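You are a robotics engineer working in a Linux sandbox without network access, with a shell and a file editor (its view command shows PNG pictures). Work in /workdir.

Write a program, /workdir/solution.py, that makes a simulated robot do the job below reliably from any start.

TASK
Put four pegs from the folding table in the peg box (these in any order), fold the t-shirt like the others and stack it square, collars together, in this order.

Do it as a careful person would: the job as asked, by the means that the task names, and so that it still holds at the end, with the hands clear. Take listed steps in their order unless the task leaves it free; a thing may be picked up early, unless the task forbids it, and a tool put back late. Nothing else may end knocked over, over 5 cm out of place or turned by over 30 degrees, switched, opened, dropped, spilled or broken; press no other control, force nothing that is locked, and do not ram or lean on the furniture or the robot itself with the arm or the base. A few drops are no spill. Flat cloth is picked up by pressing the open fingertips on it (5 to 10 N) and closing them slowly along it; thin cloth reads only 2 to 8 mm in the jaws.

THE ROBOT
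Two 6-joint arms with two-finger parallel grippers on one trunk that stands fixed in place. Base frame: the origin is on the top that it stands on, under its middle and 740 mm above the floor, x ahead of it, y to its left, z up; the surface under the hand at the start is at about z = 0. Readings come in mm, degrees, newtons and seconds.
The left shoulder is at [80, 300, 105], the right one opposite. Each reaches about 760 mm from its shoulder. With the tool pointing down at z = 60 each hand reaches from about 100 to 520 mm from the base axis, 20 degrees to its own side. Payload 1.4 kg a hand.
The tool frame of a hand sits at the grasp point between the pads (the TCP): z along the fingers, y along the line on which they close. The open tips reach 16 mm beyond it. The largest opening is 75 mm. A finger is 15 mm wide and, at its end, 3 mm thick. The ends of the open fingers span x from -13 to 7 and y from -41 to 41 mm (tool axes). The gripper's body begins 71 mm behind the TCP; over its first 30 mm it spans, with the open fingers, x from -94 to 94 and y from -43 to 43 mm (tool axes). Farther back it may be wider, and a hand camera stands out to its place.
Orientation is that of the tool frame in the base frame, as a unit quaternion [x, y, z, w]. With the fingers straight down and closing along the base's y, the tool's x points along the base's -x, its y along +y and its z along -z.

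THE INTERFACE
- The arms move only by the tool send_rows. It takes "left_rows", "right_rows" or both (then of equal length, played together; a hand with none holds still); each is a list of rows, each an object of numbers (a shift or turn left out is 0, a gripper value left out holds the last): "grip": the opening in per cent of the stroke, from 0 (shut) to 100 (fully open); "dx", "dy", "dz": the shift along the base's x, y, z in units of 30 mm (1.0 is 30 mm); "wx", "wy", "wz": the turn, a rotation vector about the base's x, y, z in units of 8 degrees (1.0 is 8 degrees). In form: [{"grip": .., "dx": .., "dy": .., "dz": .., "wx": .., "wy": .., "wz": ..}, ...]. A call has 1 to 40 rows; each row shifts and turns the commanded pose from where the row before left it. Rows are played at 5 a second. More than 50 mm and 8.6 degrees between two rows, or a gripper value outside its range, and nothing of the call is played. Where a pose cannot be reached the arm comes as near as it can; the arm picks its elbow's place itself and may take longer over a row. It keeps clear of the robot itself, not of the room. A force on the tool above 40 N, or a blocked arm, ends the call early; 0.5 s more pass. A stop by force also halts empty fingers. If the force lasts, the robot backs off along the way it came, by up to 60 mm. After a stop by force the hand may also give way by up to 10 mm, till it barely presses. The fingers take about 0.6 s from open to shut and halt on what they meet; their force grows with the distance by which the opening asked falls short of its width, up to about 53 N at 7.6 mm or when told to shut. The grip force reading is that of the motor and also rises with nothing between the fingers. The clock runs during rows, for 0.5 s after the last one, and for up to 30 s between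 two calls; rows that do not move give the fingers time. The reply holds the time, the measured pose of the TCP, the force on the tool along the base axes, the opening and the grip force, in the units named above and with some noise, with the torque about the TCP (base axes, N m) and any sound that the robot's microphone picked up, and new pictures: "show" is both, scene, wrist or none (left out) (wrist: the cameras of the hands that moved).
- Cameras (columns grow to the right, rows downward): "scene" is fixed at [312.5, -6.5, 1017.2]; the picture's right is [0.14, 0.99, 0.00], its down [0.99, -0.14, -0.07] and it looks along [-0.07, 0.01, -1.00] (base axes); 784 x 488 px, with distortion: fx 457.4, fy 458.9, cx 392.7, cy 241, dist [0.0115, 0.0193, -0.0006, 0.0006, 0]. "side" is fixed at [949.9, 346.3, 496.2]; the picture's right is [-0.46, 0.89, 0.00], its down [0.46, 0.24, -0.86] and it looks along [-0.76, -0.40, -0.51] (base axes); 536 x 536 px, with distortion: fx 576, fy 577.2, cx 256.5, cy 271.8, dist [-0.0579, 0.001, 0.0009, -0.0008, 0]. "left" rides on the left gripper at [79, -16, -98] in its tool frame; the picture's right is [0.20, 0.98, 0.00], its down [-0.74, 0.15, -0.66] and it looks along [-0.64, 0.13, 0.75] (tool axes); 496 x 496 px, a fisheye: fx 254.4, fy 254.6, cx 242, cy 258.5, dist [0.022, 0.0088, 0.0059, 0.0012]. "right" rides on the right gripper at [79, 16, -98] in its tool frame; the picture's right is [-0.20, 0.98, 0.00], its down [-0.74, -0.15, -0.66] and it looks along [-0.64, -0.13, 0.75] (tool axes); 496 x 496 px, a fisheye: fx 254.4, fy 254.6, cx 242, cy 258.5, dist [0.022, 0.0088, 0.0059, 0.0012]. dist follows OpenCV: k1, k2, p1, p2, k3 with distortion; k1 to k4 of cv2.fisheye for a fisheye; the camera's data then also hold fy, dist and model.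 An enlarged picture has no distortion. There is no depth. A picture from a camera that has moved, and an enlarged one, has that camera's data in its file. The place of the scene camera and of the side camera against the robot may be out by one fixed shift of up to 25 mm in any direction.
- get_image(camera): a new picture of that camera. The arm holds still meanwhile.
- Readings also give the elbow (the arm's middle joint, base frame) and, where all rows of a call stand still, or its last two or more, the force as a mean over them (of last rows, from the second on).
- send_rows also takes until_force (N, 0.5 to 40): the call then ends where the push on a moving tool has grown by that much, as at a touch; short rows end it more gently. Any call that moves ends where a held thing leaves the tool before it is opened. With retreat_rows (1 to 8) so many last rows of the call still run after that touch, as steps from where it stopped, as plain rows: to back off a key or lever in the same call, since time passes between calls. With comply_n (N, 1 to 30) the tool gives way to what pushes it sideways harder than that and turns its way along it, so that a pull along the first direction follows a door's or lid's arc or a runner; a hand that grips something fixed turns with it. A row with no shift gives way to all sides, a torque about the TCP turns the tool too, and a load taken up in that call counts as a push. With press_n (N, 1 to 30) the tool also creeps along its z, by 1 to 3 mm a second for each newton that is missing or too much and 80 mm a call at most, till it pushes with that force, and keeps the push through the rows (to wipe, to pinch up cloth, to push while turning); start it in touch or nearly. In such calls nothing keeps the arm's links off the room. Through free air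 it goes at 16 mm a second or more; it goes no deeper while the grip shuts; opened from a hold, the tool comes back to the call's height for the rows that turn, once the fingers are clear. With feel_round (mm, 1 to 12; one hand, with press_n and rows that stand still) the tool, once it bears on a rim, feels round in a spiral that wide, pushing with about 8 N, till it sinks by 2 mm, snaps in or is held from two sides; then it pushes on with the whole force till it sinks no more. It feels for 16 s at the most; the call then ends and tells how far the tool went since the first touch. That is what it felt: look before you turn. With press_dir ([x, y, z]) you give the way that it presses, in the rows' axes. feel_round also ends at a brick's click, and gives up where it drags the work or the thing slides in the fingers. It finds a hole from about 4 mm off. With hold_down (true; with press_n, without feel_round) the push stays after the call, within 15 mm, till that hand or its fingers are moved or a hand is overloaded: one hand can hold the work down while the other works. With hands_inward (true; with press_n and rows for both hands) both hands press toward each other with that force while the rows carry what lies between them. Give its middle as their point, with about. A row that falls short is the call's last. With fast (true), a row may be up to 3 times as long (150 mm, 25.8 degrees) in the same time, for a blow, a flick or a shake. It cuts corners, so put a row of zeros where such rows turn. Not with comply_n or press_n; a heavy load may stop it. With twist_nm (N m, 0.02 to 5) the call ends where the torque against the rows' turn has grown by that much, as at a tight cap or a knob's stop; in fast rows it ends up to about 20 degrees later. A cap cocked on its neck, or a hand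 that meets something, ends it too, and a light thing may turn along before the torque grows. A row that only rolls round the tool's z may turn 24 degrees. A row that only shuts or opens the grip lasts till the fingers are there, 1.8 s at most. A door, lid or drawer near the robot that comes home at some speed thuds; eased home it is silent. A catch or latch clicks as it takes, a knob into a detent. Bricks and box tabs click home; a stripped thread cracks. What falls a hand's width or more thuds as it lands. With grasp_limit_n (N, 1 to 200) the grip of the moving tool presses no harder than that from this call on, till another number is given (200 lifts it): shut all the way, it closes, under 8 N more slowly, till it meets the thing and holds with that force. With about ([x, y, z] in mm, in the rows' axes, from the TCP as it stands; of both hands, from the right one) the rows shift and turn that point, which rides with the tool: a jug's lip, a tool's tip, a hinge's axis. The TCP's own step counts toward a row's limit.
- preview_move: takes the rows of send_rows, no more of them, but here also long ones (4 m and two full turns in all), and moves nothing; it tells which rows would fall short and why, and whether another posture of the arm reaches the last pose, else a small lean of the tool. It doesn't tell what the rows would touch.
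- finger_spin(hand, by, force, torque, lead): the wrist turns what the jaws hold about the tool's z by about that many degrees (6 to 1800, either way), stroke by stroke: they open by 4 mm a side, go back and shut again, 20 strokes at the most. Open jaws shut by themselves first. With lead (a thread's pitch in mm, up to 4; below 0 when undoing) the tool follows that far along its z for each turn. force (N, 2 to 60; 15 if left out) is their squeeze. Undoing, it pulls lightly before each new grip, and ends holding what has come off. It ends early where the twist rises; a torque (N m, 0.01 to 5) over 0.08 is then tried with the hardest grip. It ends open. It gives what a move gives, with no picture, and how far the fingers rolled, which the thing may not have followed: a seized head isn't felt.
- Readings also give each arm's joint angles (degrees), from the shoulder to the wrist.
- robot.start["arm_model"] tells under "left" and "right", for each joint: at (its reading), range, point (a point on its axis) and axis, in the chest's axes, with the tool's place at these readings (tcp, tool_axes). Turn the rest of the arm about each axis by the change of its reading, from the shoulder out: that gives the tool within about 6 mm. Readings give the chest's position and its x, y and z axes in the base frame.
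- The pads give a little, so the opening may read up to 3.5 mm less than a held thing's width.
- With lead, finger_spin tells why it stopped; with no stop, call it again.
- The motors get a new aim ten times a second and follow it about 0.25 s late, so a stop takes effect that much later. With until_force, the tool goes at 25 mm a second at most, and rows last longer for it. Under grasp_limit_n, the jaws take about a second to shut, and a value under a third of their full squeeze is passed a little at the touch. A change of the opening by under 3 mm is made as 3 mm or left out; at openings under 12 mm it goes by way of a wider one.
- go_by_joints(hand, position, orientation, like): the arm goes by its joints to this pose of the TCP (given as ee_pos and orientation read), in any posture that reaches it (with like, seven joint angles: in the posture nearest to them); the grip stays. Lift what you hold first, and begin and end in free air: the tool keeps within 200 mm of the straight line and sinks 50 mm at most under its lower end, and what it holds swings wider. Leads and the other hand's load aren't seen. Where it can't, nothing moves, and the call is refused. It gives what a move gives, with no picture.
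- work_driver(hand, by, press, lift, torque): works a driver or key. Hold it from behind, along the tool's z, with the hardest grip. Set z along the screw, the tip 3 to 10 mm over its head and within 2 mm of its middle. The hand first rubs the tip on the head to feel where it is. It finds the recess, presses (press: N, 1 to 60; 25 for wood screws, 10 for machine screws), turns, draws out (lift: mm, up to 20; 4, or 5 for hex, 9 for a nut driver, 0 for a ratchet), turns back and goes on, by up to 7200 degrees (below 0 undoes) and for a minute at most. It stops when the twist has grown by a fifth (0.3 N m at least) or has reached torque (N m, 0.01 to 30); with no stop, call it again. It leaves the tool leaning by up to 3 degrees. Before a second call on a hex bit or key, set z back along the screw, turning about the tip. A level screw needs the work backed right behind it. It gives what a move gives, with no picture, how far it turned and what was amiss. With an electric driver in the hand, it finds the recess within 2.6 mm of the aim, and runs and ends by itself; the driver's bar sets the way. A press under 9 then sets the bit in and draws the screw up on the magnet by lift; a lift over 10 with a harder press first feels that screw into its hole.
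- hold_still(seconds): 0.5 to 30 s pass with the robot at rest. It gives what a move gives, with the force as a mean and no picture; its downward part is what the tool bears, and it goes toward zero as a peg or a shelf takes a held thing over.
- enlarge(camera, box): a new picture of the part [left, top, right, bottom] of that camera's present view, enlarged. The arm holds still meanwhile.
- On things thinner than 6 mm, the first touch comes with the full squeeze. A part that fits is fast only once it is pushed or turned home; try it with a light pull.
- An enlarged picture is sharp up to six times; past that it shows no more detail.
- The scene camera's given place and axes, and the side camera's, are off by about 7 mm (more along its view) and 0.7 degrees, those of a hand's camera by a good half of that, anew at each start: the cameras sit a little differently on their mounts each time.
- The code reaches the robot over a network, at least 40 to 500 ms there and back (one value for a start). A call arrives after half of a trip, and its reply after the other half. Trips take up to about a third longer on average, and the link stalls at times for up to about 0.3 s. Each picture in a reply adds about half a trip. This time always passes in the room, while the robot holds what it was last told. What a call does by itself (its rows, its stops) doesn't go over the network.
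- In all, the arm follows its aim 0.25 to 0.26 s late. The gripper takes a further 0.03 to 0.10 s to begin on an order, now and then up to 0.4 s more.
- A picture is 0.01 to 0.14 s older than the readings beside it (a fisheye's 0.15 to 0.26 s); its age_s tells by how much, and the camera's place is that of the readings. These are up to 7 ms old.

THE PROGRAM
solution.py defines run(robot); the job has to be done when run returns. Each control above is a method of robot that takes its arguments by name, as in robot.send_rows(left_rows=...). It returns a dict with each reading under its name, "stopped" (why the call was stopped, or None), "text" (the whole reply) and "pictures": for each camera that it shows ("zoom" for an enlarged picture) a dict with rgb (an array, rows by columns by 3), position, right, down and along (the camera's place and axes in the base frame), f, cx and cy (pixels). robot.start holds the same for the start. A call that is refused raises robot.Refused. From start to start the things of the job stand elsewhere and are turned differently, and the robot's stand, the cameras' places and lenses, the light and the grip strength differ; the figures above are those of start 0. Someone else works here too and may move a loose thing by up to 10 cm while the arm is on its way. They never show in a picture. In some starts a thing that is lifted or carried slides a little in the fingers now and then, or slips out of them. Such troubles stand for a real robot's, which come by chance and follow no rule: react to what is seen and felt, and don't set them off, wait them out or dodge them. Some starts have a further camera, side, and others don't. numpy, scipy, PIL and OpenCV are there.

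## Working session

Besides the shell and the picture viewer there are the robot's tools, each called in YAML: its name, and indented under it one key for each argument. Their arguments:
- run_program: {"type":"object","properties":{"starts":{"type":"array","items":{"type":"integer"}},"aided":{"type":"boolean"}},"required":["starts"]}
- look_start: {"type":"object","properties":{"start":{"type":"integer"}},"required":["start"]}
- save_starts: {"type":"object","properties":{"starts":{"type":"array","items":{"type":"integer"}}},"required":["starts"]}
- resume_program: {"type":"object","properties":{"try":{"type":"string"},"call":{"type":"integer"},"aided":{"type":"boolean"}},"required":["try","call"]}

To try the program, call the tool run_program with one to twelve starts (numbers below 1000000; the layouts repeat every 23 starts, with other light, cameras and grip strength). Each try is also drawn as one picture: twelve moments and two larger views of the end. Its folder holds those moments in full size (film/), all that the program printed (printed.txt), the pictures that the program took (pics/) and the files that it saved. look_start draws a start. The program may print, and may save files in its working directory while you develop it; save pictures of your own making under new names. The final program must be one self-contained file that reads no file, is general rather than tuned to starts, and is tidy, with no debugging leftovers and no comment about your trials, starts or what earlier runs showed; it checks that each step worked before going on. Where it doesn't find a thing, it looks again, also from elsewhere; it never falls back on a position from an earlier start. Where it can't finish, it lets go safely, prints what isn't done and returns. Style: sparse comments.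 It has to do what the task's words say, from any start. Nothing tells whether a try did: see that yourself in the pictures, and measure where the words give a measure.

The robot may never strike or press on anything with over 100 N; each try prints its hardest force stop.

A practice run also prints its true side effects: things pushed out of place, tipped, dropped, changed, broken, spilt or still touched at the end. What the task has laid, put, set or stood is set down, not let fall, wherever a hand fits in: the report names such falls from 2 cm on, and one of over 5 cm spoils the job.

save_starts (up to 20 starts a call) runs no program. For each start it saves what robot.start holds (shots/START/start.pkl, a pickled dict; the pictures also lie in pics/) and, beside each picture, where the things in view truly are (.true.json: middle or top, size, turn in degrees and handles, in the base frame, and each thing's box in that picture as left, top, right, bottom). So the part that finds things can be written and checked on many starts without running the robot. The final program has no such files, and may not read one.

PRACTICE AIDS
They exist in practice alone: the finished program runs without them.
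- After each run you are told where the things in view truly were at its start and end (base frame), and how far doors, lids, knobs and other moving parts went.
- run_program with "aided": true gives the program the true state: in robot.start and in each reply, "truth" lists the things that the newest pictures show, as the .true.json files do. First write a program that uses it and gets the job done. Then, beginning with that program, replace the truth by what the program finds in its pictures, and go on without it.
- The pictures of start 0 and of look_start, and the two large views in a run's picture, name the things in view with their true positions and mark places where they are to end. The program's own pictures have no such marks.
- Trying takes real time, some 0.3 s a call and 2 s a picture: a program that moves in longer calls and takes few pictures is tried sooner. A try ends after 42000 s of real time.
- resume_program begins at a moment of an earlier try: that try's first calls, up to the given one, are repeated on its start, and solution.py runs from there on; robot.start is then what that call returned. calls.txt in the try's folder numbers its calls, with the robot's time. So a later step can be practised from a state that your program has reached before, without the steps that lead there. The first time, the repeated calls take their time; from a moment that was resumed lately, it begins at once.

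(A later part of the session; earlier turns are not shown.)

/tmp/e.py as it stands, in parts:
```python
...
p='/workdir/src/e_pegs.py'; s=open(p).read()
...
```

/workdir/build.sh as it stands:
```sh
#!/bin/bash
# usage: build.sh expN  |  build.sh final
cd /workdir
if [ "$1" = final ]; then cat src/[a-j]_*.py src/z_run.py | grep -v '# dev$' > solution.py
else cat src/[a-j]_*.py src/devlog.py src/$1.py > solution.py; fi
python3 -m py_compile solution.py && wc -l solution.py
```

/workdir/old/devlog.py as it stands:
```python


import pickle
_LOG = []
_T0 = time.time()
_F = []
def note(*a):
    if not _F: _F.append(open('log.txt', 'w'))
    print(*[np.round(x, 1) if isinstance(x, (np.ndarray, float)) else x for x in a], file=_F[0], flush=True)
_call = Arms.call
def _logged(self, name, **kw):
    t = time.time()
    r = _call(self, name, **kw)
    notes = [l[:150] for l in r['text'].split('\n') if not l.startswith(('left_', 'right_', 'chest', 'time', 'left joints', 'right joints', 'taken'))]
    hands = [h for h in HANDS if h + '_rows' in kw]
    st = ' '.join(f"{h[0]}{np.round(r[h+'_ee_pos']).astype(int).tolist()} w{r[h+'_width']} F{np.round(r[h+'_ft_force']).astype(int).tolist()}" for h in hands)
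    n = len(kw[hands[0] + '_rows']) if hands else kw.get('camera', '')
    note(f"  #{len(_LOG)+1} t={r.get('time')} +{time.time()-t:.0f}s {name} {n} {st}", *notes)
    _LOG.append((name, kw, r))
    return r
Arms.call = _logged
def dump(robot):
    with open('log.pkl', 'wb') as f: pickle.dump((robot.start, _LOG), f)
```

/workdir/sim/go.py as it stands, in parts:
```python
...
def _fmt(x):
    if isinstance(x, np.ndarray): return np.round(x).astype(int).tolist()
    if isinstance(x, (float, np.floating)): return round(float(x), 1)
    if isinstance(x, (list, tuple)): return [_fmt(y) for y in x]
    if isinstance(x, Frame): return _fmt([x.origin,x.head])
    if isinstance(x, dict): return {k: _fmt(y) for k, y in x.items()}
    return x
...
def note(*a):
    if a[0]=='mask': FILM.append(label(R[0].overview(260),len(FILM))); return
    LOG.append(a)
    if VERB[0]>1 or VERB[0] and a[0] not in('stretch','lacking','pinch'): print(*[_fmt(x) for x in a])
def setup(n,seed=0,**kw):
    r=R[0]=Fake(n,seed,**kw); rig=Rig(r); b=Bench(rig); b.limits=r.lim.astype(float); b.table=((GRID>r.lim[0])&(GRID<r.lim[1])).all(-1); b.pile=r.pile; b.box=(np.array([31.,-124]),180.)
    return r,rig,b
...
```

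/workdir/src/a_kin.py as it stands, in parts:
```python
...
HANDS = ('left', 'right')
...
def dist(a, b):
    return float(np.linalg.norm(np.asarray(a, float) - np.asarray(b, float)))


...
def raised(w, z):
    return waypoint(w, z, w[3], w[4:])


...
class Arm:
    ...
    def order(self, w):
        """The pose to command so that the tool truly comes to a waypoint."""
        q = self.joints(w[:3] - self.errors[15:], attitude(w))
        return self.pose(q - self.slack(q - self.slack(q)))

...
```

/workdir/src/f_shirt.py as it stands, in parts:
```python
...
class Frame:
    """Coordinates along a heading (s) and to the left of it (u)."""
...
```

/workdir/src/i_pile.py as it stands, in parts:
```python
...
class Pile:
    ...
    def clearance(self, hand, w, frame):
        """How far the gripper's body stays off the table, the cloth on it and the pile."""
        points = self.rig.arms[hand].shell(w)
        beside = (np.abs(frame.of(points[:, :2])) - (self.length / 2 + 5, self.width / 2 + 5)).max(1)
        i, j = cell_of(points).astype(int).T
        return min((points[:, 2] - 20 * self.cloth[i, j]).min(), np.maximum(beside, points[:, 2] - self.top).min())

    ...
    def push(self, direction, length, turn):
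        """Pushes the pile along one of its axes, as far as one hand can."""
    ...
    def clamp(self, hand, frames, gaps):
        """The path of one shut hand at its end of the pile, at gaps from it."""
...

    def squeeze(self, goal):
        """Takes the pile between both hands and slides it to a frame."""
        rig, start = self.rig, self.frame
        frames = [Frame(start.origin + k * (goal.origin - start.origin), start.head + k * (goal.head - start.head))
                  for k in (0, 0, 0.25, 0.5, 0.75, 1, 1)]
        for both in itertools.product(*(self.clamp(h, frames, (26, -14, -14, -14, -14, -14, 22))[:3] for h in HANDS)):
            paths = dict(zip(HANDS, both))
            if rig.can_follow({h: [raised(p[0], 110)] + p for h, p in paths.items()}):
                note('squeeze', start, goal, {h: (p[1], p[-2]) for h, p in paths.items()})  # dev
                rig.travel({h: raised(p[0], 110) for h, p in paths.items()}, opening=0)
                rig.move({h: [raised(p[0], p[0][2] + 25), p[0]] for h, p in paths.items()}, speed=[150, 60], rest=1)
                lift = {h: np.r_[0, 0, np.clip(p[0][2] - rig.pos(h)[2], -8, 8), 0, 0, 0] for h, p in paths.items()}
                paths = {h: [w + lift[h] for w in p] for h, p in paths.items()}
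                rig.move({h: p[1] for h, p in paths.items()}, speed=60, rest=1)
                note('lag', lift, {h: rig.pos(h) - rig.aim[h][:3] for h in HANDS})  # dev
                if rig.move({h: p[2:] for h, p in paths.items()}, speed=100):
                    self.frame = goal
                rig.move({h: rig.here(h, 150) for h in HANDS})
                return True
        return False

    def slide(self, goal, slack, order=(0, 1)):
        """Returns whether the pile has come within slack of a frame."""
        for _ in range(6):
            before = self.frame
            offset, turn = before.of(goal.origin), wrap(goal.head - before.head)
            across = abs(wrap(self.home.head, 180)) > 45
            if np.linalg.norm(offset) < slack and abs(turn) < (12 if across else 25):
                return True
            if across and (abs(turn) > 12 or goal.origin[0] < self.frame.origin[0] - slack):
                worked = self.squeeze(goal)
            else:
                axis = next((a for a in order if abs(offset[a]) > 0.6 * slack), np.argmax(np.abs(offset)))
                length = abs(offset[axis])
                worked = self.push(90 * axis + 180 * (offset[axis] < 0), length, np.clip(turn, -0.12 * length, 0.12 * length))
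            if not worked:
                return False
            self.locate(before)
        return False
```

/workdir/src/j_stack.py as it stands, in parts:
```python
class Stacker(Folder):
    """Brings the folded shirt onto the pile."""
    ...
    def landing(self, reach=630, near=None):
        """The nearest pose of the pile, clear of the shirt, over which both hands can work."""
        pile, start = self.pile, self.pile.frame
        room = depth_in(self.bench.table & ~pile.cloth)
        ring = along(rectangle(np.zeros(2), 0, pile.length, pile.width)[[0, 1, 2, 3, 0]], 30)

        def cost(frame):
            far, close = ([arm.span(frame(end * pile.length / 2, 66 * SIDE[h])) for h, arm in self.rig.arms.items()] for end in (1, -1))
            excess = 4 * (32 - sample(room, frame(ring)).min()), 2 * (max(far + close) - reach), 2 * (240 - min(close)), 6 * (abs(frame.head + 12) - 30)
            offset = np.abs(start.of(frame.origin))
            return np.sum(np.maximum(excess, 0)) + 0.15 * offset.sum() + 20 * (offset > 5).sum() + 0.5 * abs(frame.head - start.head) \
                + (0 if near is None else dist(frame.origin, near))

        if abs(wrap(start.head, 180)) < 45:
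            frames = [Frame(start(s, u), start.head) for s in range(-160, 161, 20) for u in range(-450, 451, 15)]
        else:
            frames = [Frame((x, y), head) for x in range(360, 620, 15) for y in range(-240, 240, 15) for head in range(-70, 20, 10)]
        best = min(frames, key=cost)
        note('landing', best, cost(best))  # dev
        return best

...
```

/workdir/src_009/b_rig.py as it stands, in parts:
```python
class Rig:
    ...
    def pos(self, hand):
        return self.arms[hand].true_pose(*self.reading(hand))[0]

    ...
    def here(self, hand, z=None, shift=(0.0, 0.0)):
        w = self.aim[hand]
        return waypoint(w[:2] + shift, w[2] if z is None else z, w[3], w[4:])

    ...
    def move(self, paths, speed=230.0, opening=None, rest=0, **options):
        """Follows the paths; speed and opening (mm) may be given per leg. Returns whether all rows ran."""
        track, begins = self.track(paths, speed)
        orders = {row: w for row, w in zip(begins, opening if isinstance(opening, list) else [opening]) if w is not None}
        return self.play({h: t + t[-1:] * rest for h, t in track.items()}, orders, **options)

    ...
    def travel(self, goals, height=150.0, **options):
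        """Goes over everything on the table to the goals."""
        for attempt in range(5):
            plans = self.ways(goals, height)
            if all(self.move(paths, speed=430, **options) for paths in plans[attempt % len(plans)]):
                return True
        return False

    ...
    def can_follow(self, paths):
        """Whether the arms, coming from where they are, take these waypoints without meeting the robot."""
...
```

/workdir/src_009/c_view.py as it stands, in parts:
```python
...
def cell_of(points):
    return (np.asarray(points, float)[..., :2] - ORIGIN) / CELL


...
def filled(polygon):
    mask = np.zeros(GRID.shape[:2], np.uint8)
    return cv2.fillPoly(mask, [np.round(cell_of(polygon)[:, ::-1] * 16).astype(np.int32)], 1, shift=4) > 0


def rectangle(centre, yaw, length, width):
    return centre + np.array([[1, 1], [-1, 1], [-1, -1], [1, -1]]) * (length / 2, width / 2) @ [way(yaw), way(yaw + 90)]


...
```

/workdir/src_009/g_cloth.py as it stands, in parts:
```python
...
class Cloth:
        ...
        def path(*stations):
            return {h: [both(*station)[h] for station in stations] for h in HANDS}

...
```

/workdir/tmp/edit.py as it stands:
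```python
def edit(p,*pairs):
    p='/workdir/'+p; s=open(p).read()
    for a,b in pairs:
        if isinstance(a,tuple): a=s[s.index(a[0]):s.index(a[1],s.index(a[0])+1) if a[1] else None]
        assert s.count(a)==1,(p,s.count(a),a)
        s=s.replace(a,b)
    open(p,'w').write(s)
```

View /workdir/tmp/a.png

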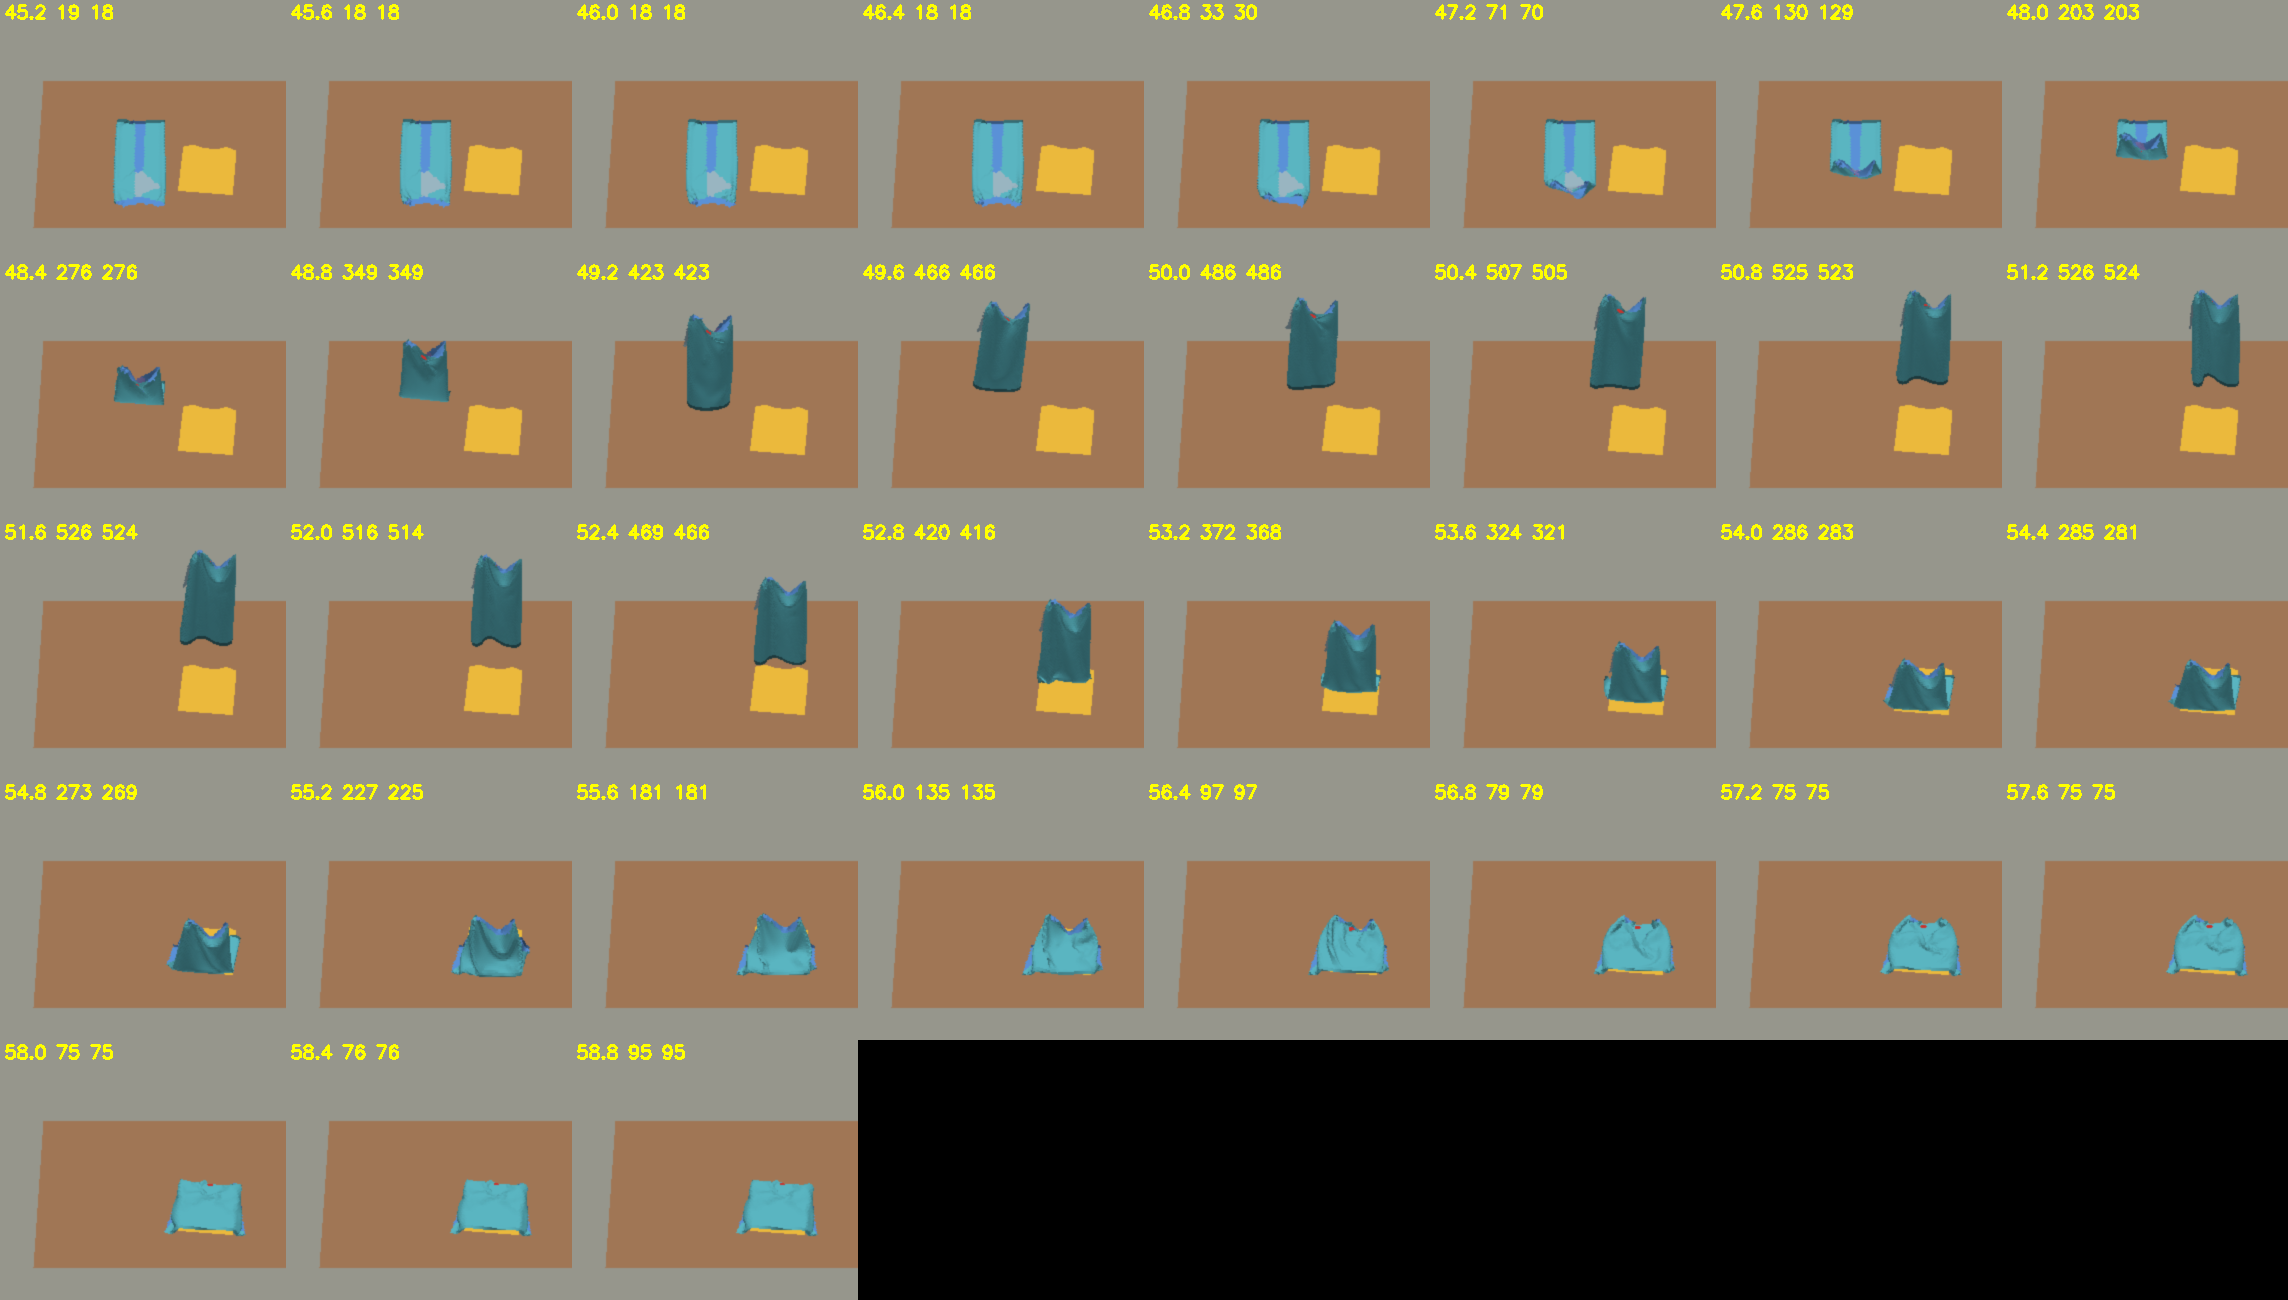

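```bash
cd /workdir; ./build.sh exp8; (timeout 400 python3 tmp/dry2.py 11; grep -v "^  #" tmp/dry/log.txt | cut -c1-150 | tail -12)
```

```text
1894 solution.py
the peg box could not be moved out of the way
the t-shirt could not be spread out
Failed('the peg box is not back in its place')
slide [[279.4, -48.9], 275.2] [[297.4, -38.4], 93.01]
box [[316.0, -27.4], 362.37] [[279.4, -48.9], 275.2]
slide [[316.0, -27.4], 362.37] [[297.4, -38.4], 93.01]
box [[279.3, -47.5], 272.99] [[316.0, -27.4], 362.37]
Traceback (most recent call last):
  File "solution.py", line 1887, in run
    B.restore_box(); B.look(); note('END',time.time()-T0)
    ~~~~~~~~~~~~~^^
  File "solution.py", line 1076, in restore_box
    raise Failed('the peg box is not back in its place')
Failed: the peg box is not back in its place
```

```bash
cd /workdir/sim; cat > t10.py <<'E'
from go import *
VERB[0]=0
for n in eval(sys.argv[1]):
    try: r,rig,b=setup(n,1,heap='none')
    except Exception as e: print(n,'x'); continue
    t=time.time(); c=Stacker(b); P=c.pile; short=P.home.origin[0]>620; F=c.frame
    if short:
        P.cloth=filled(rectangle(F(112,0),F.head,230,195)); goal=c.landing(640,F(225+150,0))
    else: P.cloth=filled(rectangle(F(216,0),F.head,436,195)); goal=c.landing()
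    cost=LOG[-1][2]; P.locate=lambda b=None:None; LOG.clear()
    ok=P.slide(goal,25); there=P.frame; P.top=62; P.cloth[:]=False
    if short: P.slide(Frame(P.home(0,-90),P.home.head),30)
    ok2=P.slide(P.home,25,(1,0))
    print(n,_fmt([F,P.home,goal,cost,ok,there,ok2]),[_fmt(a[:2]+a[2:4]*(a[0]=='push')) if a[0]=='push' else 'sq' for a in LOG if a[0] in('push','squeeze')],round(time.time()-t))
E
timeout 560 python3 t10.py 'range(23)' 2>&1 | cut -c1-260
```

```text
Traceback (most recent call last):
  File "/workdir/sim/t10.py", line 14, in <module>
    print(n,_fmt([F,P.home,goal,cost,ok,there,ok2]),[_fmt(a[:2]+a[2:4]*(a[0]=='push')) if a[0]=='push' else 'sq' for a in LOG if a[0] in('push','squeeze')],round(time.time()-t))
            ^^^^
NameError: name '_fmt' is not defined
```

```bash
cd /workdir/sim; sed -i 's/^from go import \*/from go import *\nfrom go import _fmt/' t10.py; timeout 570 python3 t10.py 'range(23)' 2>&1 | cut -c1-260
```

```text
0 [[[132, -10], 0], [[452, 347], -6.0], [[400, 232], -6.0], 76.2, True, [[400, 232], -6.0], True] [['push', 'left', np.int64(180), 40.0], ['push', 'left', np.int64(270), 120.0], ['push', 'left', np.int64(90), 120.0], ['push', 'left', np.int64(0), 40.0]] 12
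1 [[[116, 0], 0], [[358, 371], -21.0], [[342, 329], -21.0], 45.6, True, [[342, 329], -21.0], True] [['push', 'left', np.int64(270), 45.0], ['push', 'left', np.int64(90), 45.0]] 12
2 [[[116, 0], 0], [[491, 451], -3.0], [[399, 230], -3.0], 117.6, False, [[491, 451], -3.0], True] [] 2
3 [[[132, 10], -10], [[361, 296], -16.0], [[361, 296], -16.0], 25.7, True, [[361, 296], -16.0], True] [] 1
4 [[[132, -10], 0], [[681, -121], -110.0], [[510, -15], 0], 136.5, True, [[510, -15], 0], False] ['sq'] 13
5 [[[116, 0], 0], [[424, 407], 18.0], [[432, 252], 18.0], 251.3, True, [[432, 252], 18.0], True] [['push', 'left', np.int64(180), 40.0], ['push', 'left', np.int64(270), 150.0], ['push', 'left', np.int64(90), 150.0], ['push', 'left', np.int64(0), 40.0]] 13
6 [[[140, -10], -15], [[395, 228], 7.0], [[400, 183], 7.0], 45.4, True, [[400, 183], 7.0], True] [['push', 'left', np.int64(270), 45.0], ['push', 'left', np.int64(90), 45.0]] 13
Traceback (most recent call last):
  File "/workdir/sim/t10.py", line 12, in <module>
    ok=P.slide(goal,25); there=P.frame; P.top=62; P.cloth[:]=False
  File "/workdir/src/i_pile.py", line 137, in slide
    worked = self.push(90 * axis + 180 * (offset[axis] < 0), length, np.clip(turn, -0.12 * length, 0.12 * length))
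  File "/workdir/src/i_pile.py", line 70, in push
    for _, hand, path in sorted((o for h in HANDS for o in self.pusher(h, contacts, frames)), key=lambda o: o[0]):
                         ~~~~~~^^^^^^^^^^^^^^^^^^^^^^^^^^^^^^^^^^^^^^^^^^^^^^^^^^^^^^^^^^^^^^^^^^^^^^^^^^^^^^^^^^
  File "/workdir/src/i_pile.py", line 70, in <genexpr>
    for _, hand, path in sorted((o for h in HANDS for o in self.pusher(h, contacts, frames)), key=lambda o: o[0]):
                                                           ~~~~~~~~~~~^^^^^^^^^^^^^^^^^^^^^
  File "/workdir/src/i_pile.py", line 56, in pusher
    path.append(next(((cost, w) for cost, w in ways if arm.margin(w) > 3.5 and self.clearance(hand, w, frame) > -6), None))
                ~~~~^^^^^^^^^^^^^^^^^^^^^^^^^^^^^^^^^^^^^^^^^^^^^^^^^^^^^^^^^^^^^^^^^^^^^^^^^^^^^^^^^^^^^^^^^^^^^^^^^^^^^^
  File "/workdir/src/i_pile.py", line 56, in <genexpr>
    path.append(next(((cost, w) for cost, w in ways if arm.margin(w) > 3.5 and self.clearance(hand, w, frame) > -6), None))
                                                                               ~~~~~~~~~~~~~~^^^^^^^^^^^^^^^^
  File "/workdir/src/i_pile.py", line 45, in clearance
    return min((points[:, 2] - 20 * self.cloth[i, j]).min(), np.maximum(beside, points[:, 2] - self.top).min())
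                                    ~~~~~~~~~~^^^^^^
IndexError: index 665 is out of bounds for axis 1 with size 660
```

```bash
cd /workdir; python3 - <<'E'
import sys; sys.path.insert(0,'tmp')
from edit import edit
edit('src/i_pile.py',
("        i, j = cell_of(points).astype(int).T\n","        i, j = np.clip(cell_of(points).astype(int), 0, np.array(self.cloth.shape) - 1).T\n"),
(("    def squeeze(","    def slide("),'''    def squeeze(self, goal):
        """Takes the pile between both hands and slides it toward a frame."""
        rig, start = self.rig, self.frame
        for share in (1, 0.7, 0.45):
            frames = [Frame(start.origin + k * (goal.origin - start.origin), start.head + k * (goal.head - start.head))
                      for k in share * np.array([0, 0, 0.25, 0.5, 0.75, 1, 1])]
            options = [self.clamp(h, frames, (26, -14, -14, -14, -14, -14, 22))[:3] for h in HANDS]
            paths = next((paths for paths in (dict(zip(HANDS, both)) for both in itertools.product(*options))
                          if rig.can_follow({h: [raised(p[0], 110)] + p for h, p in paths.items()})), None)
            if paths is None:
                continue
            note('squeeze', start, frames[-1], {h: (p[1], p[-2]) for h, p in paths.items()})  # dev
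            rig.travel({h: raised(p[0], 110) for h, p in paths.items()}, opening=0)
            rig.move({h: [raised(p[0], p[0][2] + 25), p[0]] for h, p in paths.items()}, speed=[150, 60], rest=1)
            lift = {h: np.r_[0, 0, np.clip(p[0][2] - rig.pos(h)[2], -8, 8), 0, 0, 0] for h, p in paths.items()}
            paths = {h: [w + lift[h] for w in p] for h, p in paths.items()}
            rig.move({h: p[1] for h, p in paths.items()}, speed=60, rest=1)
            note('lag', lift, {h: rig.pos(h) - rig.aim[h][:3] for h in HANDS})  # dev
            if rig.move({h: p[2:] for h, p in paths.items()}, speed=100):
                self.frame = frames[-1]
            rig.move({h: rig.here(h, 150) for h in HANDS})
            return True
        return False

'''),
(("            if across and","            if not worked"),'''            worked = across and (abs(turn) > 12 or goal.origin[0] < before.origin[0] - slack) and self.squeeze(goal)
            for axis in order:
                length = abs(offset[axis])
                if not worked and length > 0.6 * slack:
                    part = turn * length / np.abs(offset).sum() if axis == order[0] else turn
                    worked = self.push(int(90 * axis + 180 * (offset[axis] < 0)), length, np.clip(part, -0.12 * length, 0.12 * length))
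'''))
edit('src/j_stack.py',
("            frames = [Frame(start(s, u), start.head) for s in range(-160, 161, 20) for u in range(-450, 451, 15)]\n",
 "            frames = [Frame(start(s, u), start.head + turn) for s in range(-160, 161, 20) for u in range(-450, 451, 15)\n                      for turn in range(-18, 19, 6) if abs(turn) <= 0.1 * abs(u)]\n"),
("+ 0.5 * abs(frame.head - start.head) \\\n                + (0 if near is None else dist(frame.origin, near))","+ 1.5 * abs(frame.head - start.head) \\\n                + (0 if near is None else 0.5 * dist(frame.origin, near))"))
E
cd sim; timeout 575 python3 t10.py '(2,4,5,7,8,9,10,11,12,14,15,17,18,19,20,21,22)' 2>&1 | sed 's/np.int64//g; s/push//g' | cut -c1-230
```

```text
2 [[[116, 0], 0], [[491, 451], -3.0], [[381, 262], -15.0], 105.6, True, [[385, 278], -15.0], True] [['', 'left', 270, 195.0], ['', 'left', 180, 77.7], ['', 'left', 90, 193.9], ['', 'left', 0, 72.1]] 14
4 [[[132, -10], 0], [[681, -121], -110.0], [[510, -60], 0], 237.5, True, [[510, -60], 0.0], False] ['sq', ['', 'right', 0, 86.4], ['', 'right', 0, 93.1]] 16
5 [[[116, 0], 0], [[424, 407], 18.0], [[423, 217], 0.0], 166.0, True, [[423, 210], 0.0], True] [['', 'left', 180, 60.0], ['', 'left', 270, 181.8], ['', 'left', 0, 34.9], ['', 'left', 90, 196.8], ['', 'left', 0, 31.2]] 14
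7 [[[116, 0], 0], [[416, 447], 0.0], [[416, 252], -18.0], 82.4, True, [[414, 245], -18.0], False] [['', 'left', 270, 195.0], ['', 'left', 0, 29.8], ['', 'left', 90, 192.6]] 14
8 [[[124, 10], -5], [[710, -77], -120.0], [[525, 30], -20], 231.8, True, [[525, 30], -20.0], False] ['sq', ['', 'left', 0, 121.8], ['', 'left', 0, 92.2]] 15
9 [[[116, 0], 0], [[408, 436], 12.0], [[390, 233], -6.0], 129.1, True, [[389, 225], -6.0], True] [['', 'left', 180, 60.0], ['', 'left', 270, 196.7], ['', 'left', 0, 37.3], ['', 'left', 90, 211.7], ['', 'left', 0, 28.8]] 14
10 [[[116, 0], 0], [[706, -101], -102.0], [[510, 0], -20], 216.5, True, [[510, 0], -20.0], False] ['sq', ['', 'left', 0, 129.6], ['', 'left', 0, 89.8], ['', 'right', 90, 22.4]] 15
11 [[[116, 0], 0], [[691, -65], -104.0], [[510, -15], -20], 199.6, True, [[510, -15], -20.0], True] ['sq', 'sq', ['', 'right', 90, 90.0]] 13
12 [[[116, 0], 0], [[460, 422], 2.0], [[406, 240], -10.0], 105.1, True, [[383, 241], -10.0], True] [['', 'left', 180, 60.0], ['', 'left', 270, 181.3], ['', 'left', 90, 191.7], ['', 'left', 0, 60.3]] 13
14 [[[116, 0], 0], [[387, 453], 16.0], [[411, 226], -2.0], 138.8, True, [[410, 217], -2.0], True] [['', 'left', 180, 40.0], ['', 'left', 270, 225.7], ['', 'left', 0, 39.8], ['', 'left', 90, 235.1]] 13
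15 [[[116, 0], 0], [[430, 443], 15.0], [[403, 234], -3.0], 142.6, True, [[379, 231], -3.0], True] [['', 'left', 180, 80.0], ['', 'left', 0, 18.0], ['', 'left', 270, 197.6], ['', 'left', 90, 214.0], ['', 'left', 270, 15.9], ['', 'l
17 [[[116, 0], 0], [[442, 410], 21.0], [[421, 241], 9.0], 208.4, True, [[400, 235], 9.0], True] [['', 'left', 180, 80.0], ['', 'left', 270, 152.5], ['', 'left', 90, 165.9], ['', 'left', 0, 79.9]] 12
18 [[[116, 0], 0], [[314, 374], 2.0], [[399, 242], -10.0], 93.4, True, [[380, 243], -10.0], False] [['', 'left', 0, 80.0], ['', 'left', 270, 131.5], ['', 'left', 90, 117.6]] 12
19 [[[116, 0], 0], [[720, -133], -79.0], [[510, 0], -20], 194.1, True, [[510, 0], -20.0], True] ['sq', ['', 'left', 0, 165.7], ['', 'left', 0, 26.5], ['', 'left', 0, 56.4], 'sq'] 15
20 [[[116, 0], 0], [[363, 375], -11.0], [[349, 301], -17.0], 70.2, True, [[345, 302], -17.0], True] [['', 'left', 270, 75.0], ['', 'left', 90, 74.9]] 12
21 [[[140, -10], -10], [[469, 274], 21.0], [[434, 196], 15.0], 180.4, True, [[430, 195], 15.0], True] [['', 'left', 180, 60.0], ['', 'left', 270, 61.5], ['', 'left', 90, 66.2], ['', 'left', 0, 60.0]] 12
22 [[[108, 0], 0], [[681, -71], -61.0], [[510, 45], -40], 143.6, True, [[510, 45], -40.0], True] ['sq', 'sq', ['', 'right', 90, 90.0]] 12
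```

```bash
cd /workdir && ls && wc -l src/*.py && cat build.sh
```

```text
__pycache__
build.sh
old
pics
runs
shots
sim
solution.py
src
src_009
start0
tmp
   243 src/a_kin.py
   182 src/b_rig.py
   208 src/c_view.py
   143 src/d_things.py
    35 src/devlog.py
   300 src/e_pegs.py
    14 src/exp5.py
    51 src/exp6.py
    62 src/exp7.py
    59 src/exp8.py
    98 src/f_shirt.py
   288 src/g_cloth.py
    93 src/h_fold.py
   144 src/i_pile.py
   105 src/j_stack.py
  2025 total
#!/bin/bash
# usage: build.sh expN  |  build.sh final
cd /workdir
if [ "$1" = final ]; then cat src/[a-j]_*.py src/z_run.py | grep -v '# dev$' > solution.py
else cat src/[a-j]_*.py src/devlog.py src/$1.py > solution.py; fi
python3 -m py_compile solution.py && wc -l solution.py
```

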